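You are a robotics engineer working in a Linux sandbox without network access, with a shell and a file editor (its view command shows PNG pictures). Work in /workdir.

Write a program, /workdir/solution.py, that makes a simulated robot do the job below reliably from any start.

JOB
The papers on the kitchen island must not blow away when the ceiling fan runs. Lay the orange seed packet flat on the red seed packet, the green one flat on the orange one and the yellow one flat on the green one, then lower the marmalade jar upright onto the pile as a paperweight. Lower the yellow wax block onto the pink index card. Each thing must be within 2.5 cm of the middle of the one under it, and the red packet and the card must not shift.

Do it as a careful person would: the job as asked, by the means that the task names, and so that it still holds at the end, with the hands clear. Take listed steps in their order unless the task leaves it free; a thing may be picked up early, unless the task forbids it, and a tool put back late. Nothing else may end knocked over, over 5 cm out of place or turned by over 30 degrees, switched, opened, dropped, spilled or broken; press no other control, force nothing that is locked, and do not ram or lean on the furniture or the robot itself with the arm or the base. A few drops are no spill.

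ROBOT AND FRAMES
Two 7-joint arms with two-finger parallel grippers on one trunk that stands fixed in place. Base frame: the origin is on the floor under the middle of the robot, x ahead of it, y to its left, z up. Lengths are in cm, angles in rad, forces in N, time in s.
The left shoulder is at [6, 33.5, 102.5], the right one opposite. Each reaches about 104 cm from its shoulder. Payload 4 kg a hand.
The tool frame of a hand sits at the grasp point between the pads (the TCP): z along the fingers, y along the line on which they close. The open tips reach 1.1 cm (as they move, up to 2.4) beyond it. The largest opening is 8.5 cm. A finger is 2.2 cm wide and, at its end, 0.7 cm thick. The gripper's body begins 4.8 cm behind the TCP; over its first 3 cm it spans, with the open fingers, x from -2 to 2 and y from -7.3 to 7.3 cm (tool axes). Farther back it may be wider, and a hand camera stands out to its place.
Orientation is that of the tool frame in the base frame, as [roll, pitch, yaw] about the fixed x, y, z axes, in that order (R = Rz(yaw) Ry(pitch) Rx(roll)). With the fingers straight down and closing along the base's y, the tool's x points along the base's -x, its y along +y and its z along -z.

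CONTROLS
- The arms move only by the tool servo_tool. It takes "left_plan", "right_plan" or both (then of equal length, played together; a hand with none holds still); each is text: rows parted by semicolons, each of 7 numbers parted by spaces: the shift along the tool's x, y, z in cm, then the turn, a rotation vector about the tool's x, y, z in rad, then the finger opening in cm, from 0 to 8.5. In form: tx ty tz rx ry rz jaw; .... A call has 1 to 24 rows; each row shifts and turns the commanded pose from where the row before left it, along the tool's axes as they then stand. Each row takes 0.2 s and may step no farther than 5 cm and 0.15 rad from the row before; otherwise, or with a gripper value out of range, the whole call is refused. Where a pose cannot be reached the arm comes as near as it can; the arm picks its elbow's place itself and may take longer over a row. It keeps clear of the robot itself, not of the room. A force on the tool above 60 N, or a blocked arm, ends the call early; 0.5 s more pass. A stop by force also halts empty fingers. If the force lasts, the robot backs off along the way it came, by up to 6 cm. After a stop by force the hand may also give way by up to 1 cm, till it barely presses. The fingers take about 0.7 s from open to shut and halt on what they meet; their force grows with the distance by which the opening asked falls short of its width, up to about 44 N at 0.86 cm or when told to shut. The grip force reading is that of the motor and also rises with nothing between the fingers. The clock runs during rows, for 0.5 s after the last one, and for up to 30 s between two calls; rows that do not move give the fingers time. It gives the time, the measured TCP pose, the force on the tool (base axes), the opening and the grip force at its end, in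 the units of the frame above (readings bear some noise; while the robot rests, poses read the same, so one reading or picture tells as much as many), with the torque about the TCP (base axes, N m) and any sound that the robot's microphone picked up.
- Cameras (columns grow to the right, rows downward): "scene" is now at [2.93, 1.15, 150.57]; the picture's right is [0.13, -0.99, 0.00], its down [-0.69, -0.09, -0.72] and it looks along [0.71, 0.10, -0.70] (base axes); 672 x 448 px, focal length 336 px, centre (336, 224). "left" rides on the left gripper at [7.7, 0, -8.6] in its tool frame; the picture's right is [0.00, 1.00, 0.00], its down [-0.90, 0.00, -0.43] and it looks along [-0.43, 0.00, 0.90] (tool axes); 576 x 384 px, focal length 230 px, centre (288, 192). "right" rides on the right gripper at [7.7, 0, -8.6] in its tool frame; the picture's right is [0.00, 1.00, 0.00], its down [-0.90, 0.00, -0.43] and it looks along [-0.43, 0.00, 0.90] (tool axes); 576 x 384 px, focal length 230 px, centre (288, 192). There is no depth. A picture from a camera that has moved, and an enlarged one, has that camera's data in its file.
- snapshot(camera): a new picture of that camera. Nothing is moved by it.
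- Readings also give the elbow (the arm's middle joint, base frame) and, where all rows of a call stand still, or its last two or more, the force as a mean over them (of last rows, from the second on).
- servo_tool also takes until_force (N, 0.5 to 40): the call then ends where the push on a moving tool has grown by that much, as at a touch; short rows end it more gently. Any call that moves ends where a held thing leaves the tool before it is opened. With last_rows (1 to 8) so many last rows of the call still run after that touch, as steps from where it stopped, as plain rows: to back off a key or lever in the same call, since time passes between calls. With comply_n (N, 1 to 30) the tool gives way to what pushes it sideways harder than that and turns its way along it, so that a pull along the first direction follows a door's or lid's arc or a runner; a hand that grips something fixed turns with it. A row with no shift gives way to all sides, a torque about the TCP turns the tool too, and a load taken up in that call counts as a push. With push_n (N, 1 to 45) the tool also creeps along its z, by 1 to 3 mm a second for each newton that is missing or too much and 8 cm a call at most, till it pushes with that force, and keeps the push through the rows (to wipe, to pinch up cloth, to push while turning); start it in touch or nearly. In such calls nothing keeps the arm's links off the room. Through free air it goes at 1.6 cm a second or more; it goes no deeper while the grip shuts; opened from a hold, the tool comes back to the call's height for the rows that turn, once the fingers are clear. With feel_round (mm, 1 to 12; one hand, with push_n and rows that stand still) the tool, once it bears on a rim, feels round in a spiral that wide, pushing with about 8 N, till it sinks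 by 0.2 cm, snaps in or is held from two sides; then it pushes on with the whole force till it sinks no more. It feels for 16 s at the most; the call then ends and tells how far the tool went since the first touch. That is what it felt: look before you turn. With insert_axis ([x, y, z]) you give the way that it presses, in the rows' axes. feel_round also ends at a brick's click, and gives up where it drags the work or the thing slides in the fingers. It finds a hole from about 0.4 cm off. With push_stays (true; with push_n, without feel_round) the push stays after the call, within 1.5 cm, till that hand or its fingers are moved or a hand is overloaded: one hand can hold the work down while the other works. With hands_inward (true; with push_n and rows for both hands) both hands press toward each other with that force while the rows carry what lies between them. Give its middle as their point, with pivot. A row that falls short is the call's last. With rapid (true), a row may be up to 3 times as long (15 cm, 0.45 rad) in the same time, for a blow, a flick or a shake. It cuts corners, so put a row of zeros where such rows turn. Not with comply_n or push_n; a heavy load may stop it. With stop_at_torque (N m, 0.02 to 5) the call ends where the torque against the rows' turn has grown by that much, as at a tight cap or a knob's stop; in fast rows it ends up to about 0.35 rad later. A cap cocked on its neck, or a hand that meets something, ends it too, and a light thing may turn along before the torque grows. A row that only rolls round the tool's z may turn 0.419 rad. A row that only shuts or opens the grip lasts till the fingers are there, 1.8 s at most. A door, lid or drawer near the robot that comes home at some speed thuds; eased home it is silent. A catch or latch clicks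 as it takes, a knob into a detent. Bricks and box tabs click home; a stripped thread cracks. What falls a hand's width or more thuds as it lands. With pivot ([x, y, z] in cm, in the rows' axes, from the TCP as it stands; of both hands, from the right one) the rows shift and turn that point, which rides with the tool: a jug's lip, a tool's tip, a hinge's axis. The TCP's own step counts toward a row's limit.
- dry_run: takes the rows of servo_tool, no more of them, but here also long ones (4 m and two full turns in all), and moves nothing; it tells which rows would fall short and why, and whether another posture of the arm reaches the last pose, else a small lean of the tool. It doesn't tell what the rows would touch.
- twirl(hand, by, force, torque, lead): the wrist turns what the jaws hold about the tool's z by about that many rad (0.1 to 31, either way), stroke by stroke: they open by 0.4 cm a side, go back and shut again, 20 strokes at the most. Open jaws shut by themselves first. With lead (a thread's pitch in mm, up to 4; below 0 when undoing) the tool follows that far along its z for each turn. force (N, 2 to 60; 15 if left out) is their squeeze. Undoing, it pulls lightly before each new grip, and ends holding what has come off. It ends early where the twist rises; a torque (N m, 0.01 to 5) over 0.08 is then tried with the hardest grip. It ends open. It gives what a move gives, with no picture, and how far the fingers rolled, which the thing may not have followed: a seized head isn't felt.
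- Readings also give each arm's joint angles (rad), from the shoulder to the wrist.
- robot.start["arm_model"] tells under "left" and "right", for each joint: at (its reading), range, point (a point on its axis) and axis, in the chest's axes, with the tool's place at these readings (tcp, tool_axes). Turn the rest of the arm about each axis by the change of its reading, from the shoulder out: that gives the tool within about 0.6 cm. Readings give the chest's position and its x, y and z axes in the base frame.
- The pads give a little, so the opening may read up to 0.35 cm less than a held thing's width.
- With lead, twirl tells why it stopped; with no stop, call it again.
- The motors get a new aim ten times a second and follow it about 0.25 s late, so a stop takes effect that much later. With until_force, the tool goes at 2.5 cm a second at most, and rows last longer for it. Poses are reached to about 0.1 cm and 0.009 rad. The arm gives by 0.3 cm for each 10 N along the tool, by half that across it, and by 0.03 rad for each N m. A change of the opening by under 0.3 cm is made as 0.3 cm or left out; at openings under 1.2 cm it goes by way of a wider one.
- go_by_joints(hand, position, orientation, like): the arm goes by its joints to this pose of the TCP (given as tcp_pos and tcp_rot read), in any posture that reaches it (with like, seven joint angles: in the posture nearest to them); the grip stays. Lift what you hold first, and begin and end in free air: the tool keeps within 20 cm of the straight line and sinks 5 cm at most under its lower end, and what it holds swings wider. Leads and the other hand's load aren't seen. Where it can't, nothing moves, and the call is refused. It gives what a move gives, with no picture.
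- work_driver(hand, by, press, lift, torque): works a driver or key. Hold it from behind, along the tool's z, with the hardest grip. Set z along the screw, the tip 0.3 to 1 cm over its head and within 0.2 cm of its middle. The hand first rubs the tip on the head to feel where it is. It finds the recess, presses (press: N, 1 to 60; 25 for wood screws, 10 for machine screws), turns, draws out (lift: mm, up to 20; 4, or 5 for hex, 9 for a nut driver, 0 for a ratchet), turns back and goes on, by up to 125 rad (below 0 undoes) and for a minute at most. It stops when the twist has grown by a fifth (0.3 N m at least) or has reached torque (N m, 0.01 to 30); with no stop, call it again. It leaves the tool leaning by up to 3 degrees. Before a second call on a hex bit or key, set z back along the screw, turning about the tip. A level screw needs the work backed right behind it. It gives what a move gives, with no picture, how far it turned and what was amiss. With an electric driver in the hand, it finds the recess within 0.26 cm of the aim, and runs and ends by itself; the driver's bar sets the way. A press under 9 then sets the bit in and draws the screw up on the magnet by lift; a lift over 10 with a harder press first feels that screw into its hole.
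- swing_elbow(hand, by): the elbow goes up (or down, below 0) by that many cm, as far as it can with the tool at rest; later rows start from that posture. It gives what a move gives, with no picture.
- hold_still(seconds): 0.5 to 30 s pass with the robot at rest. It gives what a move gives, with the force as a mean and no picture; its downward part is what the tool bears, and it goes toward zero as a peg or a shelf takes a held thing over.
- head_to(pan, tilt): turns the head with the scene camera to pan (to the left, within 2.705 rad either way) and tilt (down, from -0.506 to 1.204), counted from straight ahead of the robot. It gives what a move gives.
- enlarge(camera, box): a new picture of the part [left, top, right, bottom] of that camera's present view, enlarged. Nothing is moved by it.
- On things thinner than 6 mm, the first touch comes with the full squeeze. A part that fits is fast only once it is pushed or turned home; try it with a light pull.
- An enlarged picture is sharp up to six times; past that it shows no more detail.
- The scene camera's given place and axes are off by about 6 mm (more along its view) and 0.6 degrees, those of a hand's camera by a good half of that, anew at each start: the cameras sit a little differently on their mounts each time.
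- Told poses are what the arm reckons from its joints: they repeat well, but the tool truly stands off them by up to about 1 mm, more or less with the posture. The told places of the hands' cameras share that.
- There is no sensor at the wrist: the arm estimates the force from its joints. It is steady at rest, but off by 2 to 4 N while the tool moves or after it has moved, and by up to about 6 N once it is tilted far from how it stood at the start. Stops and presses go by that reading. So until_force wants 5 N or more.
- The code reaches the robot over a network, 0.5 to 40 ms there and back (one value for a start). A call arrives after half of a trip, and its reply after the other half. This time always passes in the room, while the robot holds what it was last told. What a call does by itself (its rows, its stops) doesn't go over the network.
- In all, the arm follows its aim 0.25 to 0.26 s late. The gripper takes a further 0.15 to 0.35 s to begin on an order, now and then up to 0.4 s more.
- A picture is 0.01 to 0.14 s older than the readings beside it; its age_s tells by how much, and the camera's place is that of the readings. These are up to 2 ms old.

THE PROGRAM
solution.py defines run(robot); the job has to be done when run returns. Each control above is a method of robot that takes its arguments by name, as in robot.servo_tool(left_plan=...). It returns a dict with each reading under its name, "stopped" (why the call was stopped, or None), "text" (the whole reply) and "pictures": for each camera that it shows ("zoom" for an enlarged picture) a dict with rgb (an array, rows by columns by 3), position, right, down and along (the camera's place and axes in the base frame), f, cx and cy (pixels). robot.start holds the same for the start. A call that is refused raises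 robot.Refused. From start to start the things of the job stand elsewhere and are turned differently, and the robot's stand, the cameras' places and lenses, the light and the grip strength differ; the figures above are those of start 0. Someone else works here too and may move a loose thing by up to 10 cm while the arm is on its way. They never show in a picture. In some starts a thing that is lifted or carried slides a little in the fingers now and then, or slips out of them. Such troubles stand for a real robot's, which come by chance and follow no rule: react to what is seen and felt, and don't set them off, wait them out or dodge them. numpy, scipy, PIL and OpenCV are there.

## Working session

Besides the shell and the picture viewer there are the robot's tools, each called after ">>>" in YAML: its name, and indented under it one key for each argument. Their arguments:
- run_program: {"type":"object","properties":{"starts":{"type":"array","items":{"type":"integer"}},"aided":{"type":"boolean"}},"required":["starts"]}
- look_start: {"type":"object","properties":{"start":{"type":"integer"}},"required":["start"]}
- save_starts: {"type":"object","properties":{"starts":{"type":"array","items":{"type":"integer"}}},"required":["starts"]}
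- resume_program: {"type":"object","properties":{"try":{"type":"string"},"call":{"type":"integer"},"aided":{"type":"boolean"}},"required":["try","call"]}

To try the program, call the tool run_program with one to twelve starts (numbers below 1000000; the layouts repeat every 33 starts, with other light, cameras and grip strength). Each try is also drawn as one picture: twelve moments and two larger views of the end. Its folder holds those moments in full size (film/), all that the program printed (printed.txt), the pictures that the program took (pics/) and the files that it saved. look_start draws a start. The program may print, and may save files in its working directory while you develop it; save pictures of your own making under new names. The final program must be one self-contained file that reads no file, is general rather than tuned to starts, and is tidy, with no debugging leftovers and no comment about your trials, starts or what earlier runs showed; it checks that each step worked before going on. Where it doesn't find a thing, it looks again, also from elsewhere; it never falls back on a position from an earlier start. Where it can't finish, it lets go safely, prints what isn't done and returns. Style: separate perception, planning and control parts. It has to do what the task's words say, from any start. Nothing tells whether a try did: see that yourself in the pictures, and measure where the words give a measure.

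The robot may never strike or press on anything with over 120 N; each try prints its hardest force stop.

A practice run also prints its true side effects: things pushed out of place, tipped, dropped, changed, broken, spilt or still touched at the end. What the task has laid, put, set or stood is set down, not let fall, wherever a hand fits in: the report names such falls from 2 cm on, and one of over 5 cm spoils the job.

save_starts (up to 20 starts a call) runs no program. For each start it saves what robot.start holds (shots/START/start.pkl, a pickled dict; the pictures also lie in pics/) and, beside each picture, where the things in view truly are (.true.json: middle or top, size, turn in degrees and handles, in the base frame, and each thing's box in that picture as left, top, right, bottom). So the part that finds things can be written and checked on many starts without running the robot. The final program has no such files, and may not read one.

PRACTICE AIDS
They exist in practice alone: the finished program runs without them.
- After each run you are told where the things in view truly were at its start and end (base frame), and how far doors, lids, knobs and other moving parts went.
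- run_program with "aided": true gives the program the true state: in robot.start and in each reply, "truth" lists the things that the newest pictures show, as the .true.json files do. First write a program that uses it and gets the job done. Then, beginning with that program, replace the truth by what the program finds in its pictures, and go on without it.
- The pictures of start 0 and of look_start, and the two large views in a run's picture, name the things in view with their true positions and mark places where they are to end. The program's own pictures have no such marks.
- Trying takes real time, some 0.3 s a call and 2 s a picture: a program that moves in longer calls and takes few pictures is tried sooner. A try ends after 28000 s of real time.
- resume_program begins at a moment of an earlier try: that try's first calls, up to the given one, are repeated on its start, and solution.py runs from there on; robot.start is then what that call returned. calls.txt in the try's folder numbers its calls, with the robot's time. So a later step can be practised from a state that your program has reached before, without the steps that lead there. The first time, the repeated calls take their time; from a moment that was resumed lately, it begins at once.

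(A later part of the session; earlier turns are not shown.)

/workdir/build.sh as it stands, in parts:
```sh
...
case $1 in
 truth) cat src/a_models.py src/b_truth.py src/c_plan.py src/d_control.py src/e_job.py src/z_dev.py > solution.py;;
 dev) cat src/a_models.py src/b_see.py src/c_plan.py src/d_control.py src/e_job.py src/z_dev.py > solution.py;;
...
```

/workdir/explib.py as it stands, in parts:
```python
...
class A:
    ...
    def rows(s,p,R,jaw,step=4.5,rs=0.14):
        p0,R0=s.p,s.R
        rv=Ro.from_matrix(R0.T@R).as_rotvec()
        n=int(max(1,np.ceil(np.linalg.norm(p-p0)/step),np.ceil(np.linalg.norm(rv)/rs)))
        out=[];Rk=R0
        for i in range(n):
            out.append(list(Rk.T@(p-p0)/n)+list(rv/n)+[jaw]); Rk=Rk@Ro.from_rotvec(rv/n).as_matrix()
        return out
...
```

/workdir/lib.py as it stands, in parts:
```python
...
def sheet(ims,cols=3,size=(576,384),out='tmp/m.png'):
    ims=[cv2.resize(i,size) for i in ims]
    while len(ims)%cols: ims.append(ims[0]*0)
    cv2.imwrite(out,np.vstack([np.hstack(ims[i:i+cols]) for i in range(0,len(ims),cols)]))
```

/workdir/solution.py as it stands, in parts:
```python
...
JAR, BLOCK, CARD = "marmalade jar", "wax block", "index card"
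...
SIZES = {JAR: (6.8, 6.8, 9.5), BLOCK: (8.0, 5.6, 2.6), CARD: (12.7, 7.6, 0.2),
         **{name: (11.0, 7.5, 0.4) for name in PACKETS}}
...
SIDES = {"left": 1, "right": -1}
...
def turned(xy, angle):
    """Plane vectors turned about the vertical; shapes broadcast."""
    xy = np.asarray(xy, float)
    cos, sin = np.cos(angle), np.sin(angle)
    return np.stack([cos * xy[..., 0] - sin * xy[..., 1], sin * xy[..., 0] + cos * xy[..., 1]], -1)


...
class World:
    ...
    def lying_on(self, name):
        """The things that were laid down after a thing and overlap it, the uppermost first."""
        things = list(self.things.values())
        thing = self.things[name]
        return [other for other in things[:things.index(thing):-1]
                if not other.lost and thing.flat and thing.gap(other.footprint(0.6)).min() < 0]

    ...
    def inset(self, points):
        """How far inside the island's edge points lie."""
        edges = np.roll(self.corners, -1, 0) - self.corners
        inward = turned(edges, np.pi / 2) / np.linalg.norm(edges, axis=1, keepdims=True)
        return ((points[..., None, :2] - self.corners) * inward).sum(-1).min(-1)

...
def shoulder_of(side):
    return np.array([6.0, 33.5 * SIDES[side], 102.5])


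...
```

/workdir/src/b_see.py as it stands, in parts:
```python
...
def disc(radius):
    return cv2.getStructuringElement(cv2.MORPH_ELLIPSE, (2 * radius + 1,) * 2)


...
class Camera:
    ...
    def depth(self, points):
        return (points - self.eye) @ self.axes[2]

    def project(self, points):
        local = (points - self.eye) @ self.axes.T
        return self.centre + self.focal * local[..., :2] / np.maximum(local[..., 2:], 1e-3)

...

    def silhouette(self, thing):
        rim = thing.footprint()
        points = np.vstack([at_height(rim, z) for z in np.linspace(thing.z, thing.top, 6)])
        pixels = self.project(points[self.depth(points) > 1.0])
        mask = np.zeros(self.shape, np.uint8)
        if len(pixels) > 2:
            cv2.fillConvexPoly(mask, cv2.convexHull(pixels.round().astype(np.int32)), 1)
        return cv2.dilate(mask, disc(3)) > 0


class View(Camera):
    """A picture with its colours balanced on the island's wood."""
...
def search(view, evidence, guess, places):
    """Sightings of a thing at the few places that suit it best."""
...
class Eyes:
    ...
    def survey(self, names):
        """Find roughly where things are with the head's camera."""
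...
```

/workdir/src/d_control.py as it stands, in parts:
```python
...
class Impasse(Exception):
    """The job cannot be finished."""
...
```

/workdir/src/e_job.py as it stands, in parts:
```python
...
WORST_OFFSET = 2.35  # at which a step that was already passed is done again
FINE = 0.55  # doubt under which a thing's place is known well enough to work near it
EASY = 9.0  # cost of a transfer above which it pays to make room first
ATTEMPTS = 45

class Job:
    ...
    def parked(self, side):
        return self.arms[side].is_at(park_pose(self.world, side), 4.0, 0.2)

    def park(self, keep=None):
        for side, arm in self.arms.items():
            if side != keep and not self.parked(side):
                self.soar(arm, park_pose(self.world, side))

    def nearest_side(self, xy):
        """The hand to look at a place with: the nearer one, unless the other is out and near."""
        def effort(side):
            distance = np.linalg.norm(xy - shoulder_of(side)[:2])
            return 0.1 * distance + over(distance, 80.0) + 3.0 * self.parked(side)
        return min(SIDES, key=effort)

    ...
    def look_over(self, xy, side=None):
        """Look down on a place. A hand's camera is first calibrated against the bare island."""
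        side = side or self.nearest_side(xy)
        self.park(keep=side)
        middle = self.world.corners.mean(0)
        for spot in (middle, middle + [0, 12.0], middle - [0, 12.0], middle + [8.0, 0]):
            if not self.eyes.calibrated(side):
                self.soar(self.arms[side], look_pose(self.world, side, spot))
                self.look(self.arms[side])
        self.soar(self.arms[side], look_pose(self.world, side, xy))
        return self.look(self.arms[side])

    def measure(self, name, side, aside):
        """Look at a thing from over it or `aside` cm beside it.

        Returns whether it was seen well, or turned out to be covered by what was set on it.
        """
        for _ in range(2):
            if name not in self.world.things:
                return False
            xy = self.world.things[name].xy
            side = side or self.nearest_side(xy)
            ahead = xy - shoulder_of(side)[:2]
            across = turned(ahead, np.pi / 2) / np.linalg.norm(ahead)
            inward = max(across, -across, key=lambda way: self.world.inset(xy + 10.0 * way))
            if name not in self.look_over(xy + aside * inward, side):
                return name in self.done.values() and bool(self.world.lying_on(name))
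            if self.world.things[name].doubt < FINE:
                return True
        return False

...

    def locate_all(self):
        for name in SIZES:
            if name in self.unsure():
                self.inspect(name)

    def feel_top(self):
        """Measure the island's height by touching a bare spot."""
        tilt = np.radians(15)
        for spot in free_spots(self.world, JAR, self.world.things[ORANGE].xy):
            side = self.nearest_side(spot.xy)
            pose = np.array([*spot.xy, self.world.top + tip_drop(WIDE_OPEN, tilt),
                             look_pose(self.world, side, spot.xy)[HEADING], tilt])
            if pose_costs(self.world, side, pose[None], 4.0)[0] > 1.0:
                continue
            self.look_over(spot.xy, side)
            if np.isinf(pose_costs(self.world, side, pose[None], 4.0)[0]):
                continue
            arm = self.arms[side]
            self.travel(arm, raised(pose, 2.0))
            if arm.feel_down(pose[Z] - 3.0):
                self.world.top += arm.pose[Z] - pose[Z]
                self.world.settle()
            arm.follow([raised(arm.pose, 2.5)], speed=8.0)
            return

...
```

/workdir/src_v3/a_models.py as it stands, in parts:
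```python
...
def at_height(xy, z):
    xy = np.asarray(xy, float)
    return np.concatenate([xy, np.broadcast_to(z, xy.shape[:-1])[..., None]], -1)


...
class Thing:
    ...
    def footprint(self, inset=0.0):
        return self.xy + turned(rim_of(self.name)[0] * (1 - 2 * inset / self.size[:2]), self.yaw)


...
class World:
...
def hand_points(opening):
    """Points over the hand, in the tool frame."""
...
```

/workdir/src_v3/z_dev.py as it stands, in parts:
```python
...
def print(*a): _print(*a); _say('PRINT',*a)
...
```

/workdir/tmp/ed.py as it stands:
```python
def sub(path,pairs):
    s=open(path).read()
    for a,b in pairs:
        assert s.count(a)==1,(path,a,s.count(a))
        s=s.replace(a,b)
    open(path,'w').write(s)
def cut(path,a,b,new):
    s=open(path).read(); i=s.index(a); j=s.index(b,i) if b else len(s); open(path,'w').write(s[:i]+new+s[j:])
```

```bash
cd /workdir; cat src/d_control.py src/z_dev.py; cat tmp/rep.sh tmp/ed.py lib.py; cat tmp/ev4.py
```

```text
# ======================================================================================
# Control
# ======================================================================================

TOUCH_FORCE = 6.0


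class Setback(Exception):
    """A step did not work; it is worth looking and trying again."""


class Impasse(Exception):
    """The job cannot be finished."""


class Link:
    """The robot, with its latest readings."""

    def __init__(self, robot):
        self.robot = robot
        self.readings = dict(robot.start)

    def call(self, control, **arguments):
        try:
            reply = getattr(self.robot, control)(**arguments)
        except self.robot.Refused as refusal:
            raise Setback(f"{control} was refused: {refusal}") from refusal
        self.readings.update(reply)
        return reply

    def picture(self, camera, box=None):
        if box is None:
            return self.call("snapshot", camera=camera)["pictures"][camera]
        return self.call("enlarge", camera=camera, box=[int(v) for v in box])["pictures"]["zoom"]


class Arm:
    """One arm, moved between poses in the base frame."""

    def __init__(self, link, side):
        self.link, self.side = link, side
        self.opening = WIDE_OPEN
        self.pose = self.measured_pose(0.0)

    @property
    def width(self):
        return self.link.readings[f"{self.side}_width"]

    @property
    def holding(self):
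        return self.width > self.opening + 0.3

    def measured_frame(self):
        readings = self.link.readings
        return (np.array(readings[f"{self.side}_tcp_pos"], float),
                Rotation.from_euler("xyz", readings[f"{self.side}_tcp_rot"]).as_matrix())

    def measured_pose(self, near_heading):
        position, axes = self.measured_frame()
        heading = near_heading + wrap(np.arctan2(axes[0, 1], -axes[1, 1]) - near_heading)
        return np.array([*position, heading, np.arcsin(axes[2, 0])])

    def is_at(self, pose, distance=0.5, angle=0.05):
        error = pose - self.pose
        return np.linalg.norm(error[:3]) < distance and np.abs(error[3:]).max() < angle

    def _plan(self, poses):
        """Arguments for the rows that lead through the poses."""
        axes = tool_axes(poses)
        shifts = np.einsum("kji,kj->ki", axes[:-1], np.diff(poses[:, :3], axis=0))
        turns = Rotation.from_matrix(axes[:-1].swapaxes(1, 2) @ axes[1:]).as_rotvec()
        rows = (" ".join(f"{v:.5f}" for v in (*shift, *turn, self.opening))
                for shift, turn in zip(shifts, turns))
        return {f"{self.side}_plan": "; ".join(rows)}

    def _play(self, poses, **options):
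        """Run through the poses, the first being the present one. Returns why it stopped early."""
        for first in range(0, len(poses) - 1, 24):
            part = poses[first:first + 25]
            stopped = self.link.call("servo_tool", **self._plan(part), **options)["stopped"]
            self.pose = part[-1].copy()
            measured = self.measured_pose(part[len(part) // 2, HEADING])
            if stopped or not self.is_at(measured, 1.0, 0.05):
                if not np.allclose(part[0, 3:], part[-1, 3:]):
                    self.pose[3:] = measured[3:]
                self.pose[:3] = measured[:3]
                return stopped or "out of reach"
        return None

    def can_follow(self, path):
        poses = subdivide([self.pose, *path], 20.0, 1.0)[:25]
        return "fall short" not in self.link.call("dry_run", **self._plan(poses))["text"]

    def glide(self, path, speed, settle=0):
        """Move along a path at `speed` cm/s and rest for some rows. Returns why it stopped early."""
        poses = subdivide([self.pose, *path], 0.2 * speed, min(0.13, 0.007 * speed))
        return self._play(np.vstack([poses, *[poses[-1]] * settle]))

    def follow(self, path, speed=20.0, settle=0):
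        stopped = self.glide(path, speed, settle)
        if stopped:
            raise Setback(f"the {self.side} arm did not get there: {stopped}")

    def jump(self, pose):
        """Go by the joints to a pose high over everything, ending with the elbow on top."""
        orientation = Rotation.from_matrix(tool_axes(pose)).as_euler("xyz")
        reply = self.link.call("go_by_joints", hand=self.side, position=pose[:3].tolist(),
                               orientation=orientation.tolist(),
                               like=arm_posture(self.side, pose)[1].tolist())
        self.pose = pose.copy()
        if reply["stopped"] or not self.is_at(self.measured_pose(pose[HEADING]), 0.8, 0.05):
            self.pose = self.measured_pose(pose[HEADING])
            raise Setback(f"the {self.side} arm did not get there: {reply['stopped']}")

    def feel_down(self, lowest, step=0.15):
        """Sink to the TCP height `lowest`. Returns whether something was touched on the way.

        The force reading wanders, so a stop counts only once another push gets no farther.
        """
        while True:
            start = self.pose[Z]
            poses = subdivide([self.pose, raised(self.pose, min(lowest - start, 0))], step, 1.0)
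            if not self._play(poses, until_force=TOUCH_FORCE):
                return False
            if self.pose[Z] > start - 0.25:
                return True

    def set_jaws(self, opening):
        self.opening = opening
        self._play(np.tile(self.pose, (6, 1)))


# ---- development hooks
import pickle, copy, time, traceback
np.set_printoptions(precision=2,suppress=True,linewidth=170)
_J=[]; _LOG=[]; _TR=[]
def _say(*a): _TR.append('%6.1f '%_J[0].link.readings['time_s']+' '.join(str(x) for x in a))
_print=print
def print(*a): _print(*a); _say('PRINT',*a)
_ji=Job.__init__
def _init(self,robot): _ji(self,robot); _J.append(self)
Job.__init__=_init
_pic=Link.picture
def _picture(self,camera,box=None):
    p=_pic(self,camera,box); j=_J[0]
    _LOG.append(dict(cam=camera,box=box,pic={k:v for k,v in p.items() if k!='rgb'},png=cv2.imencode('.png',p['rgb'])[1],
        read={k:v for k,v in self.readings.items() if k not in('pictures','text','arm_model')},
        world=dict(top=j.world.top,corners=j.world.corners,things={n:dict(vars(t)) for n,t in copy.deepcopy(j.world.things).items()}),
        loads={j.carrier.side:dict(vars(j.load))} if j.load else {},done=list(j.done),pose={s:a.pose.copy() for s,a in j.arms.items()},opening={s:a.opening for s,a in j.arms.items()},
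        cal=copy.deepcopy(j.eyes.mount_errors)))
    return p
Link.picture=_picture
def _trace(cls,name,fmt):
    f=getattr(cls,name)
    def g(self,*a,**k):
        r=f(self,*a,**k); _say(name,fmt(self,r,*a,**k)); return r
    setattr(cls,name,g)
def _p(p): return '(%.2f %.2f %.2f h%.0f t%.0f)'%(p[0],p[1],p[2]-88,np.degrees(p[3]),np.degrees(p[4]))
def _st(a):
    e=a.measured_pose(a.pose[3])-a.pose; R=a.link.readings
    return '%s %s err %s F %s w %.2f g %.0f'%(a.side[0],_p(a.pose),e[:3],R[a.side+'_ft_force'],a.width,R[a.side+'_grip_force'])
def _w(j,seen):
    old=_LOG[-1]['world']['things']; out=[]
    for n,t in j.world.things.items():
        d=np.linalg.norm(t.xy-old[n]['xy']) if n in old else 99
        out.append(n[:3]+('*' if n in seen else '')+('(LOST)' if t.lost else '(%.1f)'%t.doubt)+(' MOVED %.1f %s z%.1f'%(d,t.xy,t.z-88) if d>1 and (n not in old or old[n]['doubt']<1.1 or d>4) else ''))
    return ' '.join(out)
_trace(Arm,'feel_down',lambda s,r,lowest,**k:'%s low %.2f %s'%(r,lowest-88,_st(s)))
_trace(Arm,'set_jaws',lambda s,r,o:'%.1f %s'%(o,_st(s)))
_trace(Arm,'glide',lambda s,r,p,*a,**k:'%d %s %s'%(len(p),_st(s),r or ''))
_trace(Arm,'jump',lambda s,r,p:_st(s))
_trace(Arm,'can_follow',lambda s,r,p:'%s %s'%(r,'' if r else s.link.readings['text']))
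_trace(Job,'line_up',lambda s,r,n,g:'%s %s cost %.1f level %.1f'%(n,_p(r.pose),r.cost,r.level-s.world.top))
_trace(Job,'check_load',lambda s,r:'%s off %s turn %.0f drop %.2f'%(s.load.name,s.load.offset,np.degrees(wrap(s.load.turn,np.pi)),s.load.drop))
_trace(Job,'feel_top',lambda s,r:'%.2f'%s.world.top)
_trace(Job,'slide',lambda s,r,n,p:'SLID %s'%n)
_adv=Job.advance
def _advance(s,n,b):
    T=s.world.things
    _say('ADVANCE',n,'|',' '.join('%s %.2f z%.1f'%(m[:3],np.linalg.norm(T[m].xy-T[c].xy),T[m].z-s.world.top) for m,c in STEPS if m in s.done or m==n),'|',T[n].xy,T[b].xy); return _adv(s,n,b)
Job.advance=_advance
_van=vantage
def vantage(w,st,l,r,b):
    p=_van(w,st,l,r,b); _say('VANTAGE',None if p is None else '%s share %.2f'%(turned((p[-1]-r.path[-1])[:2],-p[-1][3]),visible_share(p[-1],l,b))); return p
_trace(Job,'look',lambda s,r,a:'#%d %s %s'%(len(_LOG)-1,a.side[0],_w(s,r)))
_trace(Eyes,'survey',lambda s,r,n:'#%d %s'%(len(_LOG)-1,_w(s,())))
_detour=detour
def detour(*a):
    r=_detour(*a); _say('DETOUR',r); return r
_CUR=[None]
_lu=Job.line_up
def _line(s,n,t): _CUR[0]=n; return _lu(s,n,t)
Job.line_up=_line
_pl=Arm._play
def _play(s,poses,**k):
    j=_J[0]
    if j.world.things and len(poses)>1:
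        w=j.world.without(_CUR[0]); P=subdivide(list(poses),.7,.05)
        if w.things and len(P):
            t,f=room(w,P,s.opening if s.opening<2 else 8.5,j.load if j.carrier is s else None)
            if t.min()<1.4: _say('CLOSE %.1f'%t.min(),_CUR[0],_p(P[t.argmin()]))
    return _pl(s,poses,**k)
Arm._play=_play
#FAULTS
_run=run
def run(robot):
    t=time.process_time()
    try: _run(robot)
    except Exception: _TR.append(traceback.format_exc()); raise
    finally:
        _say('cpu %.0f pics %d'%(time.process_time()-t,len(_LOG)))
        pickle.dump(_LOG,open('log.pkl','wb')); open('trace.txt','w').write('\n'.join(_TR)+'\n')
#!/bin/bash
cd /workdir; grep -H "FAULT\|MOVED\|LOST\|DETOUR\|SLID\|PRINT\|CLOSE\|VANTAGE None\|Traceback\|can_follow False" runs/$1_*/trace.txt | sed "s/runs.$1_start//; s/.trace.txt//" | grep -v "survey\|MOVED 99" | sed 's/ [a-z][a-z][a-z]\*\?([0-9.]*)\( \|$\)\([a-z]\|$\)/ \2/g; s/ [a-z][a-z][a-z]\*\?([0-9.]*)\( \|$\)\([a-z]\|$\)/ \2/g;s/ [a-z][a-z][a-z]\*\?([0-9.]*)\( \|$\)\([a-z]\|$\)/ \2/g' | cut -c1-170
grep -H "survey" runs/$1_*/trace.txt | cut -d: -f1 | uniq -c | awk '$1>1'

def sub(path,pairs):
    s=open(path).read()
    for a,b in pairs:
        assert s.count(a)==1,(path,a,s.count(a))
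        s=s.replace(a,b)
    open(path,'w').write(s)
def cut(path,a,b,new):
    s=open(path).read(); i=s.index(a); j=s.index(b,i) if b else len(s); open(path,'w').write(s[:i]+new+s[j:])
exec(open('/workdir/src/a_models.py').read()+open('/workdir/src/b_see.py').read()+open('/workdir/src/c_plan.py').read())
from data import *
np.set_printoptions(precision=2,suppress=True,linewidth=170)
def from_truth(t):
    n=NAMES[t['name']]
    return Thing(n,np.array(t['centre'][:2]),np.radians(t['yaw']+(90 if n in PACKETS else 0)),t['centre'][2]-SIZES[n][2]/2)
def truth_of(ts): return {NAMES[t['name']]:from_truth(t) for t in ts if t['name'] in NAMES}
def draw(view,things,col=(0,255,0),im=None):
    if im is None: im=np.ascontiguousarray((view.rgb[...,::-1]*255).astype(np.uint8))
    for t in things:
        P,_=outline(view,t,t.xy,t.yaw,0.5)
        for u,v in view.project(P)[view.depth(P)>1].clip(-9,2000): cv2.circle(im,(int(round(u)),int(round(v))),1,col,-1)
    return im
def sheet(ims,cols=3,size=(576,384),out='tmp/m.png'):
    ims=[cv2.resize(i,size) for i in ims]
    while len(ims)%cols: ims.append(ims[0]*0)
    cv2.imwrite(out,np.vstack([np.hstack(ims[i:i+cols]) for i in range(0,len(ims),cols)]))
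import sys; sys.path.insert(0,'.')
from lib import *
import glob
from multiprocessing import Pool
def one(d):
  L=pickle.load(open(f'{d}/log.pkl','rb')); out=[]
  for k,e in enumerate(L[:-1]):
    if e['cam']=='scene' or not e['world']['things']: continue
    w=World(e['world']['top'],e['world']['corners'],{m:Thing(**b) for m,b in e['world']['things'].items()})
    c=L[k+1]['cal'][e['cam']]
    v=View(dict(e['pic'],rgb=cv2.imdecode(e['png'],1)),w,FINE_DOUBT if c else ROUGH_DOUBT)
    if c: v.eye+=Rotation.from_euler('xyz',e['read'][e['cam']+'_tcp_rot']).as_matrix()@np.median(c,0)
    old={n:t.xy.copy() for n,t in w.things.items()}
    seen,miss=follow_things(w,v)
    if miss:
        held=next(iter(e['loads'].values()))['name'] if e['loads'] else None
        found=find_things(w,v,set(SIZES)-seen,miss); w.settle(held)
        if found: seen,miss=follow_things(w,v)
        for n in miss-found: out.append('%s:%d:%s lost; next moved %.1f held %s'%(d[5:],k,n[:3],np.linalg.norm(L[k+1]['world']['things'][n]['xy']-old[n]),held))
  return out
if __name__=='__main__':
  for o in Pool(2).imap(one,sorted(sum([glob.glob(a) for a in sys.argv[1:]],[]))):
    for l in o: print(l,flush=True)
```

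```bash
cd /workdir; cat > tmp/jarlook.py <<'E'
import glob,re,sys
for f in sorted(sum([glob.glob(f'runs/{a}*/trace.txt') for a in sys.argv[1:]],[])):
    L=open(f).read().splitlines()
    idx=[i for i,l in enumerate(L) if 'check_load marm' in l]
    if not idx: continue
    i=idx[-1]; out=[]; pos=None
    for l in L[i:]:
        if 'feel_down' in l and pos is None: pos=re.search(r'\((\S+ \S+)',l).group(1)
        if 'ADVANCE' in l: out.append('|ADV')
        if ' look ' in l or 'survey' in l:
            m=re.search(r'mar(\*?)\(([^)]*)\)',l); out.append(m.group(1)+m.group(2))
    print(f[5:-10],pos,' '.join(out))
E
python3 tmp/jarlook.py 014 015 016 019
```

```text
014_start101 59.42 40.64 *0.3 |ADV *0.3 0.3 0.3 0.3 0.3 0.3 0.3 *0.3
014_start102 78.81 24.56 *0.3 |ADV 0.3 0.3 0.3 0.3 0.3 0.3 *0.3
014_start114 56.76 6.65 *0.3 |ADV 0.3 0.3 0.3 0.3 0.3 0.3 *0.3
014_start121 58.44 12.22 *0.3 |ADV 0.3 0.3 0.3 0.3 0.3 0.3 *0.3
014_start124 35.51 8.47 1.0 *0.3 |ADV 0.3 0.3 0.3 0.3 0.3 0.3 1.0 *0.3
014_start127 67.91 13.57 *0.3 |ADV 0.3 0.3 0.3 0.3 0.3 0.3 *0.3
015_start0 82.59 -1.42 *0.3 |ADV 0.3 0.3 0.3 0.3 0.3 0.3 *0.3
015_start14 31.63 11.89 1.0 *0.4 |ADV 0.4 0.4 0.4 0.4 0.4 0.4 *0.6 *0.6 *0.3
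015_start16 54.64 33.06 *0.3 |ADV 0.3 0.3 0.3 0.3 0.3 *0.4 1.0 *0.3
015_start21 57.10 -1.62 *0.3 |ADV 0.3 0.3 0.3 0.3 0.3 0.3 *0.3
015_start26 56.78 6.65 *0.3 |ADV 0.3 0.3 0.3 0.3 0.3 0.3 *0.3
015_start9 53.21 33.50 *0.3 |ADV *0.3 0.3 0.3 0.3 0.3 0.3 0.3 *0.3
016_start124 35.75 8.30 1.0 *0.3 |ADV 0.3 0.3 0.3 0.3 0.3 0.3 1.0 *0.3
016_start133 58.50 18.62 *0.3 |ADV 0.3 0.3 0.3 0.3 0.3 0.3 *0.3
016_start137 61.89 29.71 *0.3 |ADV *0.3 0.3 0.3 0.3 0.3 0.3 0.3 *0.3
016_start138 57.13 17.43 *0.3 |ADV 0.3 0.3 0.3 0.3 0.3 0.3 *0.3 *0.3
016_start139 55.61 4.33 *0.3 |ADV 0.3 0.3 0.3 0.3 |ADV 0.3 0.3 0.3 0.3 0.3 0.3 *0.3
016_start140 76.03 14.04 *0.3 |ADV 0.3 0.3 0.3 0.3 0.3 0.3 *0.3
016_start142 64.91 12.27 *0.3 |ADV 0.3 0.3 0.3 0.3 0.3 0.3 *0.3
016_start143 77.48 7.54 *0.3 |ADV 0.3 0.3 0.3 0.3 0.3 *0.3 *0.3
016_start145 50.48 -17.09 *0.3 |ADV 0.3 0.3 0.3 0.3 0.3 *0.3 *0.3
016_start149 65.69 8.48 *0.3 |ADV 0.3 0.3 0.3 0.3 0.3 0.3 *0.3
016_start150 57.86 22.80 *0.3 |ADV 0.3 0.3 0.3 0.3 0.3 *0.4 *0.3
016_start151 42.20 8.53 *0.2 |ADV 0.2 0.2 0.2 0.2 0.2 0.2 *0.3
019_start152 69.08 1.52 *0.3 |ADV 0.3 0.3 0.3 0.3 0.3 |ADV 0.3 0.3 0.3 0.3 0.3 *0.3 *0.3
019_start153 56.29 -1.32 *0.3 |ADV 0.3 0.3 0.3 0.3 0.3 0.3 *0.3
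019_start155 52.35 4.17 *0.3 |ADV 0.3 0.3 0.3 0.3 0.3 0.3 *0.3
019_start156 53.48 27.18 *0.3 |ADV *0.3 0.3 0.3 0.3 0.3 0.3 0.3 *0.3
019_start159 56.96 -1.16 *0.3 |ADV 0.3 0.3 0.3 0.3 0.3 0.3 *0.3
019_start161 55.35 -5.51 *0.3 |ADV 0.3 0.3 0.3 0.3 0.3 0.3 *0.3
019_start162 47.83 3.83 *0.3 |ADV 0.3 0.3 0.3 0.3 0.3 0.3 *0.3
019_start163 33.73 21.04 *0.8 *0.7 *0.6 *0.6 0.6 2.0 2.0 2.0 2.0 2.0 2.0 2.0 2.0
019_start164 56.98 15.77 *0.3 |ADV 0.3 0.3 0.3 0.3 *0.3 *0.3
019_start165 82.76 -1.22 *0.3 |ADV 0.3 0.3 0.3 0.3 0.3 0.3 *0.3
019_start168 78.92 24.72 *0.3 |ADV 0.3 0.3 0.3 0.3 0.3 0.3 *0.3
019_start169 50.29 3.09 *0.3 |ADV 0.3 0.3 0.3 0.3 0.3 0.3 *0.3
```

```bash
cd /workdir; cp -r src src_v4; python3 - <<'E'
import sys; sys.path.insert(0,'tmp')
from ed import *
sub('src/b_see.py',[('''    def silhouette(self, thing):
        rim = thing.footprint()
        points = np.vstack([at_height(rim, z) for z in np.linspace(thing.z, thing.top, 6)])
        pixels = self.project(points[self.depth(points) > 1.0])
        mask = np.zeros(self.shape, np.uint8)
        if len(pixels) > 2:
            cv2.fillConvexPoly(mask, cv2.convexHull(pixels.round().astype(np.int32)), 1)
        return cv2.dilate(mask, disc(3)) > 0
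''','''    def hull(self, points, margin):
        """A mask of the pixels between those of some points, or within `margin` of them."""
        pixels = self.project(points[self.depth(points) > 1.0])
        mask = np.zeros(self.shape, np.uint8)
        if len(pixels) > 2:
            cv2.fillConvexPoly(mask, cv2.convexHull(pixels.round().astype(np.int32)), 1)
        return cv2.dilate(mask, disc(margin)) > 0

    def silhouette(self, thing):
        levels = np.linspace(thing.z, thing.top, 6)
        return self.hull(np.vstack([at_height(thing.footprint(), z) for z in levels]), 3)
''')])
E
cat > tmp/hull.py <<'E'
import sys; sys.path.insert(0,'.')
from lib import *
ims=[]
for a in sys.argv[1:]:
    r,k=a.split(':'); k=int(k)
    L=pickle.load(open(f'runs/{r}/log.pkl','rb')); e=L[k]
    w=World(e['world']['top'],e['world']['corners'],{m:Thing(**b) for m,b in e['world']['things'].items()})
    c=L[k+1]['cal'][e['cam']]; rgb=cv2.imdecode(e['png'],1)
    v=View(dict(e['pic'],rgb=rgb),w,.006); R=Rotation.from_euler('xyz',e['read'][e['cam']+'_tcp_rot']).as_matrix()
    if c: v.eye+=R@np.median(c,0)
    P=np.array(e['read'][e['cam']+'_tcp_pos'])+hand_points(round(e['read'][e['cam']+'_width'],1))@R.T
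    im=np.ascontiguousarray(rgb[...,::-1])
    for m,col in ((0,(0,255,0)),(8,(0,0,255))):
        cv2.drawContours(im,cv2.findContours(v.hull(P,m).astype(np.uint8),0,1)[0],-1,col,1)
    ims.append(im)
sheet(ims,3)
E
python3 tmp/hull.py 019_start163:30 019_start163:29 019_start163:32 019_start155:10 019_start155:28 019_start152:43
```

```text
(no output)
```

View /workdir/tmp/m.png

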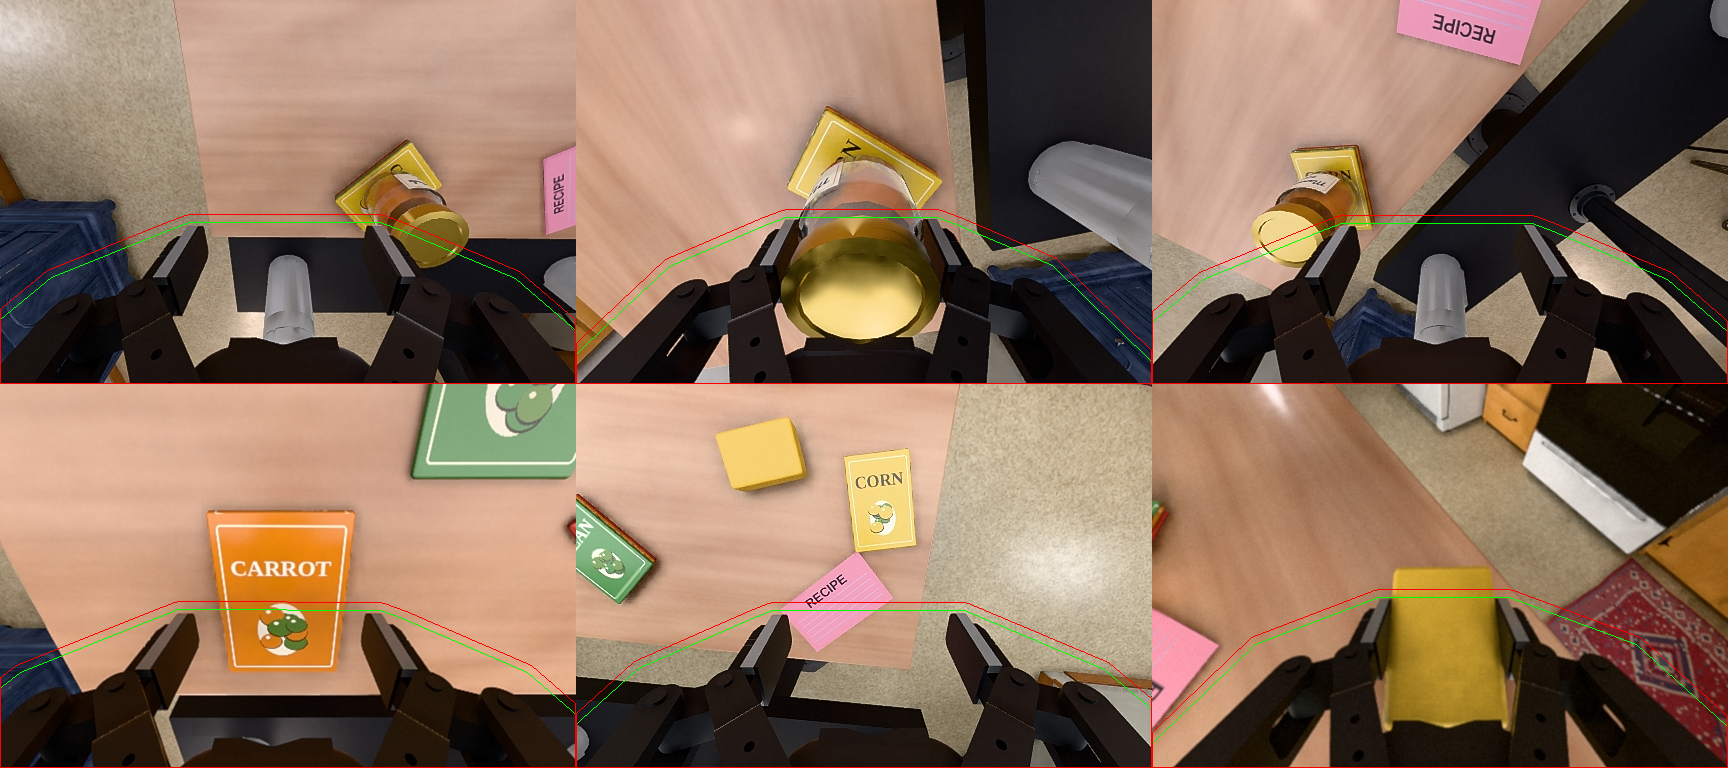

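```bash
cd /workdir; cp src_v4/b_see.py src/b_see.py; python3 - <<'E'
import sys; sys.path.insert(0,'tmp')
from ed import *
cut('src/e_job.py','    def measure(self, name, side, aside):','    def locate_all(self):','''    def crowns_pile(self, name):
        """Whether a thing is the jar on a pile, where its lid stands out only from the side."""
        return name == JAR and self.world.things[name].z > self.world.top + 0.5

    def well_known(self, name):
        things = self.world.things
        return name in things and things[name].doubt < (FAIR if self.crowns_pile(name) else FINE)

    def viewpoint(self, name, side, aside):
        """The place `aside` cm beside a thing, across a hand's reach, toward the island's middle."""
        xy = self.world.things[name].xy
        ahead = xy - shoulder_of(side)[:2]
        across = turned(ahead, np.pi / 2) / np.linalg.norm(ahead)
        return xy + aside * max(across, -across, key=lambda way: self.world.inset(xy + 10.0 * way))

    def measure(self, name, side=None):
        """Look at a thing from over it and from beside it.

        Returns whether it was seen well, or turned out to be covered by what was set on it.
        """
        if name not in self.world.things:
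            return False
        side = side or self.nearest_side(self.world.things[name].xy)
        for aside in (14.0, -14.0, 0.0) if self.crowns_pile(name) else (0.0, 12.0, -12.0):
            for _ in range(2):  # once more if it shows, but badly: it may have moved off the aim
                if name not in self.look_over(self.viewpoint(name, side, aside), side):
                    break
                if self.well_known(name):
                    return True
            if name in self.done.values() and self.world.lying_on(name):
                return True
        return False

    def search_for(self, name):
        """Look for a thing with the head, then with either hand all over the island."""
        self.park()
        self.eyes.survey([name])
        if name in self.world.things and not self.world.things[name].lost:
            near = self.nearest_side(self.world.things[name].xy)
            if any(self.measure(name, side) for side in sorted(SIDES, key=near.__ne__)):
                return True
        low, high = self.world.corners.min(0), self.world.corners.max(0)
        return any(name in self.look_over(low + (high - low) * [ahead, across])
                   and (self.well_known(name) or self.measure(name))
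                   for across, ahead in product((0.85, 0.5, 0.15), (0.3, 0.75)))

    def inspect(self, name, side=None):
        """Measure a thing, and search for it if need be. Only the given hand is left out."""
        if not (self.measure(name, side) or self.search_for(name)):
            raise Impasse(f"the {name} is not to be found")
        if side:
            self.park(keep=side)

    def unsure(self):
        """The uncovered things whose place is not known well."""
        return [name for name in SIZES if not self.well_known(name)
                and not (name in self.world.things and self.world.lying_on(name))]

''')
sub('src/e_job.py',[('''FINE = 0.55  # doubt under which a thing's place is known well enough to work near it
''','''FINE = 0.55  # doubt under which a thing's place is known well enough to work near it
FAIR = 0.85  # the same for the jar on the pile, where only part of its lid may stand out
'''),
('''            near = self.nearest_side(self.world.things[name].xy)
            if any(self.measure(name, side) for side in sorted(SIDES, key=near.__ne__)):
''','''            if any(self.measure(name, side) for side in self.sides_for(self.world.things[name].xy)):
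'''),
('''    def nearest_side(self, xy):
        """The hand to look at a place with: the nearer one, unless the other is out and near."""
''','''    def sides_for(self, xy):
        """The hands to look at a place with: the nearer first, unless the other is out and near."""
'''),
("        return min(SIDES, key=effort)","        return sorted(SIDES, key=effort)"),
("side = side or self.nearest_side(xy)\n        self.park(keep=side)","side = side or self.sides_for(xy)[0]\n        self.park(keep=side)"),
("side = side or self.nearest_side(self.world.things[name].xy)","side = side or self.sides_for(self.world.things[name].xy)[0]"),
("side = self.nearest_side(spot.xy)","side = self.sides_for(spot.xy)[0]"),
])
sub('src/d_control.py',[('"""Move along a path at `speed` cm/s and rest for some rows. Returns why it stopped early."""','"""Move along a path at `speed` cm/s, then rest some rows. Returns why it stopped early."""')])
E
grep -n nearest_side src/*.py offplan.py; awk 'length>100{print FILENAME": "FNR}' src/[a-e]_*.py; ./build.sh dev; python3 -m pyflakes solution.py 2>&1 | head
```

```text
src/b_truth.py: 10
src/b_truth.py: 17
src/b_truth.py: 18
src/b_truth.py: 25
src/e_job.py: 96
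1757 solution.py
python3.13: No module named pyflakes
```

```bash
cd /workdir; python3 - <<'E'
import sys; sys.path.insert(0,'tmp')
from ed import *
sub('src/e_job.py',[('"""The place `aside` cm beside a thing, across a hand\'s reach, toward the island\'s middle."""','"""The place `aside` cm from a thing, across a hand\'s reach, toward the island\'s middle."""'),
('"""Measure a thing, and search for it if need be. Only the given hand is left out."""','"""Measure a thing, and search for it if need be. With a hand given, the other is parked."""')])
E
awk 'length>100{print FILENAME": "FNR}' src/[acde]_*.py src/b_see.py; ./build.sh dev
```

```text
1757 solution.py
```

>>> run_program:
  starts: [163,196,229,212,245,223,217,200,201,202,203,204]

```text
start 163: the program ran to its end; ended at 220 s after 154 calls; force stops 0; side effects: none; picture: runs/020_start163/film.png
truly, at the start (base frame, cm): carrot seed packet middle [31.2, 33.9, 88.2], turned -90.0 degrees; tomato seed packet middle [33.7, 20.9, 88.2], turned 44.0 degrees; bean seed packet middle [56.3, 33.7, 88.2], turned -90.0 degrees; corn seed packet middle [53.5, -6.4, 88.2], turned -90.0 degrees; marmalade jar middle [52.2, 7.4, 92.7], turned 55.0 degrees; beeswax block middle [45.9, -17.0, 89.3], turned -153.0 degrees; batch card middle [34.1, -3.9, 88.1], turned 28.0 degrees
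truly, at the end (base frame, cm): carrot seed packet middle [33.7, 20.9, 88.6], turned -136.0 degrees; tomato seed packet middle [33.8, 20.8, 88.2], turned 44.0 degrees; bean seed packet middle [33.8, 21.0, 89.0], turned -136.0 degrees; corn seed packet middle [33.7, 21.0, 89.4], turned -136.0 degrees; marmalade jar middle [33.7, 20.9, 94.3], turned 55.0 degrees; beeswax block middle [34.2, -3.8, 89.5], turned -151.0 degrees; batch card middle [34.1, -3.9, 88.1], turned 28.0 degrees

start 196: the program ran to its end; ended at 214 s after 150 calls; force stops 0; side effects: none; picture: runs/020_start196/film.png
truly, at the start (base frame, cm): carrot seed packet middle [31.2, 33.9, 88.2], turned -90.0 degrees; tomato seed packet middle [33.7, 20.9, 88.2], turned 44.0 degrees; bean seed packet middle [56.3, 33.7, 88.2], turned -90.0 degrees; corn seed packet middle [53.5, -6.4, 88.2], turned -90.0 degrees; marmalade jar middle [52.2, 7.4, 92.7], turned 55.0 degrees; beeswax block middle [45.9, -17.0, 89.3], turned -153.0 degrees; batch card middle [34.1, -3.9, 88.1], turned 28.0 degrees
truly, at the end (base frame, cm): carrot seed packet middle [33.9, 20.9, 88.6], turned -136.0 degrees; tomato seed packet middle [33.8, 20.9, 88.2], turned 44.0 degrees; bean seed packet middle [33.9, 21.0, 89.0], turned -136.0 degrees; corn seed packet middle [33.7, 21.0, 89.4], turned -136.0 degrees; marmalade jar middle [34.0, 20.8, 94.3], turned 55.0 degrees; beeswax block middle [34.3, -3.8, 89.5], turned -152.0 degrees; batch card middle [34.1, -3.9, 88.1], turned 28.0 degrees

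start 229: the program ran to its end; ended at 215 s after 156 calls; force stops 0; side effects: none; picture: runs/020_start229/film.png
truly, at the start (base frame, cm): carrot seed packet middle [31.2, 33.9, 88.2], turned -90.0 degrees; tomato seed packet middle [33.7, 20.9, 88.2], turned 44.0 degrees; bean seed packet middle [56.3, 33.7, 88.2], turned -90.0 degrees; corn seed packet middle [53.5, -6.4, 88.2], turned -90.0 degrees; marmalade jar middle [52.2, 7.4, 92.7], turned 55.0 degrees; beeswax block middle [45.9, -17.0, 89.3], turned -153.0 degrees; batch card middle [34.1, -3.9, 88.1], turned 28.0 degrees
truly, at the end (base frame, cm): carrot seed packet middle [33.7, 20.9, 88.6], turned -135.0 degrees; tomato seed packet middle [33.8, 20.9, 88.2], turned 44.0 degrees; bean seed packet middle [33.7, 21.1, 89.0], turned -135.0 degrees; corn seed packet middle [33.5, 21.2, 89.4], turned -135.0 degrees; marmalade jar middle [33.5, 21.0, 94.3], turned 55.0 degrees; beeswax block middle [34.1, -3.8, 89.5], turned -154.0 degrees; batch card middle [34.1, -3.9, 88.1], turned 28.0 degrees

start 212: the program ran to its end; ended at 246 s after 160 calls; force stops 0; side effects: none; picture: runs/020_start212/film.png
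truly, at the start (base frame, cm): carrot seed packet middle [28.3, 36.6, 88.2], turned -90.0 degrees; tomato seed packet middle [31.7, 12.0, 88.2], turned 107.0 degrees; bean seed packet middle [54.0, 35.0, 88.2], turned -90.0 degrees; corn seed packet middle [48.6, -7.7, 88.2], turned -90.0 degrees; marmalade jar middle [49.4, 9.3, 92.7], turned 108.0 degrees; beeswax block middle [43.0, -27.4, 89.3], turned -97.0 degrees; batch card middle [31.2, -18.4, 88.1], turned -79.0 degrees
truly, at the end (base frame, cm): carrot seed packet middle [31.6, 12.0, 88.6], turned -73.0 degrees; tomato seed packet middle [31.8, 11.9, 88.2], turned 107.0 degrees; bean seed packet middle [31.6, 12.1, 89.0], turned -74.0 degrees; corn seed packet middle [31.5, 12.0, 89.4], turned -73.0 degrees; marmalade jar middle [31.5, 11.8, 94.3], turned 108.0 degrees; beeswax block middle [31.3, -18.5, 89.5], turned -79.0 degrees; batch card middle [31.2, -18.4, 88.1], turned -79.0 degrees

start 245: the program ran to its end; ended at 244 s after 160 calls; force stops 0; side effects: none; picture: runs/020_start245/film.png
truly, at the start (base frame, cm): carrot seed packet middle [28.3, 36.6, 88.2], turned -90.0 degrees; tomato seed packet middle [31.7, 12.0, 88.2], turned 107.0 degrees; bean seed packet middle [54.0, 35.0, 88.2], turned -90.0 degrees; corn seed packet middle [48.6, -7.7, 88.2], turned -90.0 degrees; marmalade jar middle [49.4, 9.3, 92.7], turned 108.0 degrees; beeswax block middle [43.0, -27.4, 89.3], turned -97.0 degrees; batch card middle [31.2, -18.4, 88.1], turned -79.0 degrees
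truly, at the end (base frame, cm): carrot seed packet middle [31.6, 12.1, 88.6], turned -73.0 degrees; tomato seed packet middle [31.7, 12.0, 88.2], turned 107.0 degrees; bean seed packet middle [31.3, 12.2, 89.0], turned -73.0 degrees; corn seed packet middle [31.0, 12.1, 89.4], turned -72.0 degrees; marmalade jar middle [31.0, 11.9, 94.3], turned 108.0 degrees; beeswax block middle [31.2, -18.5, 89.5], turned -79.0 degrees; batch card middle [31.2, -18.4, 88.1], turned -79.0 degrees

start 223: the program ran to its end; ended at 243 s after 157 calls; force stops 0; side effects: none; picture: runs/020_start223/film.png
truly, at the start (base frame, cm): carrot seed packet middle [43.3, 29.9, 88.2], turned -90.0 degrees; tomato seed packet middle [35.6, 8.5, 88.2], turned 91.0 degrees; bean seed packet middle [54.8, 12.0, 88.2], turned -90.0 degrees; corn seed packet middle [37.5, -3.8, 88.2], turned -90.0 degrees; marmalade jar middle [41.9, 19.2, 92.7], turned 77.0 degrees; beeswax block middle [49.5, -31.3, 89.3], turned -57.0 degrees; batch card middle [30.8, -26.9, 88.1], turned 87.0 degrees
truly, at the end (base frame, cm): carrot seed packet middle [35.6, 8.3, 88.6], turned -135.0 degrees; tomato seed packet middle [35.6, 8.5, 88.2], turned 91.0 degrees; bean seed packet middle [35.1, 8.0, 89.0], turned -152.0 degrees; corn seed packet middle [35.1, 8.0, 89.4], turned -152.0 degrees; marmalade jar middle [35.0, 7.8, 94.3], turned 75.0 degrees; beeswax block middle [30.9, -26.8, 89.5], turned -93.0 degrees; batch card middle [30.8, -26.9, 88.1], turned 87.0 degrees

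start 217: the program ran to its end; ended at 336 s after 238 calls; force stops 0; side effects: none; picture: runs/020_start217/film.png
truly, at the start (base frame, cm): carrot seed packet middle [54.3, 21.4, 88.2], turned -90.0 degrees; tomato seed packet middle [42.2, 8.7, 88.2], turned -73.0 degrees; bean seed packet middle [65.8, 12.1, 88.2], turned -90.0 degrees; corn seed packet middle [48.4, -17.4, 88.2], turned -90.0 degrees; marmalade jar middle [66.7, 2.4, 92.7], turned -106.0 degrees; beeswax block middle [31.8, -37.0, 89.3], turned -179.0 degrees; batch card middle [33.3, -16.0, 88.1], turned -113.0 degrees
truly, at the end (base frame, cm): carrot seed packet middle [42.2, 8.5, 88.6], turned -73.0 degrees; tomato seed packet middle [42.2, 8.6, 88.2], turned -73.0 degrees; bean seed packet middle [41.9, 8.6, 89.0], turned -74.0 degrees; corn seed packet middle [42.0, 8.6, 89.4], turned -73.0 degrees; marmalade jar middle [42.0, 8.6, 94.3], turned -101.0 degrees; beeswax block middle [33.3, -16.0, 89.5], turned -113.0 degrees; batch card middle [33.3, -16.0, 88.1], turned -113.0 degrees
Setback: the green packet slipped out of the fingers
Setback: the green packet slipped out of the fingers
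Setback: the yellow packet slipped out of the fingers
Setback: the marmalade jar slid down in the fingers
Setback: the marmalade jar slid down in the fingers

start 200: the program ran to its end; ended at 246 s after 175 calls; force stops 0; side effects: none; picture: runs/020_start200/film.png
truly, at the start (base frame, cm): carrot seed packet middle [56.4, 32.8, 88.2], turned -90.0 degrees; tomato seed packet middle [59.7, 41.0, 88.2], turned 87.0 degrees; bean seed packet middle [78.3, 34.7, 88.2], turned -90.0 degrees; corn seed packet middle [66.2, 9.4, 88.2], turned -90.0 degrees; marmalade jar middle [86.2, 14.2, 92.7], turned -93.0 degrees; beeswax block middle [80.8, -3.2, 89.3], turned -162.0 degrees; batch card middle [55.0, 18.8, 88.1], turned 18.0 degrees
truly, at the end (base frame, cm): carrot seed packet middle [59.8, 40.9, 88.6], turned -92.0 degrees; tomato seed packet middle [59.8, 41.0, 88.2], turned 87.0 degrees; bean seed packet middle [59.6, 40.9, 89.0], turned -92.0 degrees; corn seed packet middle [59.4, 40.9, 89.4], turned -92.0 degrees; marmalade jar middle [59.4, 40.9, 94.3], turned -92.0 degrees; beeswax block middle [54.9, 18.8, 89.5], turned -162.0 degrees; batch card middle [55.0, 18.8, 88.1], turned 18.0 degrees

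start 201: the program ran to its end; ended at 258 s after 163 calls; force stops 0; side effects: none; picture: runs/020_start201/film.png
truly, at the start (base frame, cm): carrot seed packet middle [60.8, 19.8, 88.2], turned -90.0 degrees; tomato seed packet middle [79.3, 24.9, 88.2], turned -20.0 degrees; bean seed packet middle [74.7, 40.3, 88.2], turned -90.0 degrees; corn seed packet middle [68.5, -24.7, 88.2], turned -90.0 degrees; marmalade jar middle [75.1, 6.2, 92.7], turned 111.0 degrees; beeswax block middle [83.2, -20.8, 89.3], turned -101.0 degrees; batch card middle [54.7, -13.5, 88.1], turned 26.0 degrees
truly, at the end (base frame, cm): carrot seed packet middle [79.3, 24.8, 88.6], turned -60.0 degrees; tomato seed packet middle [79.4, 24.9, 88.2], turned -20.0 degrees; bean seed packet middle [79.2, 24.8, 89.0], turned -61.0 degrees; corn seed packet middle [78.9, 24.9, 89.4], turned -62.0 degrees; marmalade jar middle [78.9, 24.9, 94.3], turned 111.0 degrees; beeswax block middle [54.8, -13.5, 89.5], turned -118.0 degrees; batch card middle [54.7, -13.5, 88.1], turned 26.0 degrees

start 202: the program ran to its end; ended at 241 s after 164 calls; force stops 0; side effects: none; picture: runs/020_start202/film.png
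truly, at the start (base frame, cm): carrot seed packet middle [57.4, 25.2, 88.2], turned -90.0 degrees; tomato seed packet middle [50.4, 2.7, 88.2], turned -174.0 degrees; bean seed packet middle [84.4, 29.8, 88.2], turned -90.0 degrees; corn seed packet middle [61.1, -1.8, 88.2], turned -90.0 degrees; marmalade jar middle [74.6, -2.0, 92.7], turned -104.0 degrees; beeswax block middle [83.1, -28.9, 89.3], turned -70.0 degrees; batch card middle [50.6, -16.1, 88.1], turned 31.0 degrees
truly, at the end (base frame, cm): carrot seed packet middle [50.6, 2.8, 88.6], turned -174.0 degrees; tomato seed packet middle [50.5, 2.6, 88.2], turned -173.0 degrees; bean seed packet middle [50.7, 3.0, 89.0], turned -174.0 degrees; corn seed packet middle [50.8, 3.3, 89.4], turned -175.0 degrees; marmalade jar middle [50.7, 3.2, 94.3], turned -104.0 degrees; beeswax block middle [50.6, -16.2, 89.5], turned 31.0 degrees; batch card middle [50.6, -16.1, 88.1], turned 31.0 degrees

start 203: the program ran to its end; ended at 235 s after 164 calls; force stops 0; side effects: none; picture: runs/020_start203/film.png
truly, at the start (base frame, cm): carrot seed packet middle [63.3, 44.3, 88.2], turned -90.0 degrees; tomato seed packet middle [62.6, 29.4, 88.2], turned 108.0 degrees; bean seed packet middle [86.7, 36.4, 88.2], turned -90.0 degrees; corn seed packet middle [78.6, 20.2, 88.2], turned -90.0 degrees; marmalade jar middle [75.9, 8.0, 92.7], turned -163.0 degrees; beeswax block middle [73.9, -12.5, 89.3], turned 163.0 degrees; batch card middle [58.8, 4.3, 88.1], turned -12.0 degrees
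truly, at the end (base frame, cm): carrot seed packet middle [62.5, 29.4, 88.6], turned -72.0 degrees; tomato seed packet middle [62.7, 29.4, 88.2], turned 108.0 degrees; bean seed packet middle [62.5, 29.3, 89.0], turned -72.0 degrees; corn seed packet middle [62.5, 29.3, 89.4], turned -71.0 degrees; marmalade jar middle [62.5, 29.2, 94.3], turned -163.0 degrees; beeswax block middle [58.7, 4.3, 89.5], turned 169.0 degrees; batch card middle [58.8, 4.3, 88.1], turned -12.0 degrees

start 204: the program ran to its end; ended at 237 s after 161 calls; force stops 0; side effects: none; picture: runs/020_start204/film.png
truly, at the start (base frame, cm): carrot seed packet middle [45.3, 21.8, 88.2], turned -90.0 degrees; tomato seed packet middle [57.3, 17.2, 88.2], turned 72.0 degrees; bean seed packet middle [64.8, 36.5, 88.2], turned -90.0 degrees; corn seed packet middle [79.3, -0.9, 88.2], turned -90.0 degrees; marmalade jar middle [71.6, 9.0, 92.7], turned -172.0 degrees; beeswax block middle [68.8, -2.1, 89.3], turned 53.0 degrees; batch card middle [58.7, -1.5, 88.1], turned -79.0 degrees
truly, at the end (base frame, cm): carrot seed packet middle [57.4, 17.3, 88.6], turned -108.0 degrees; tomato seed packet middle [57.4, 17.2, 88.2], turned 72.0 degrees; bean seed packet middle [57.4, 17.4, 89.0], turned -108.0 degrees; corn seed packet middle [57.2, 17.4, 89.4], turned -105.0 degrees; marmalade jar middle [57.1, 17.3, 94.3], turned -172.0 degrees; beeswax block middle [58.7, -1.5, 89.5], turned 101.0 degrees; batch card middle [58.7, -1.5, 88.1], turned -79.0 degrees
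```

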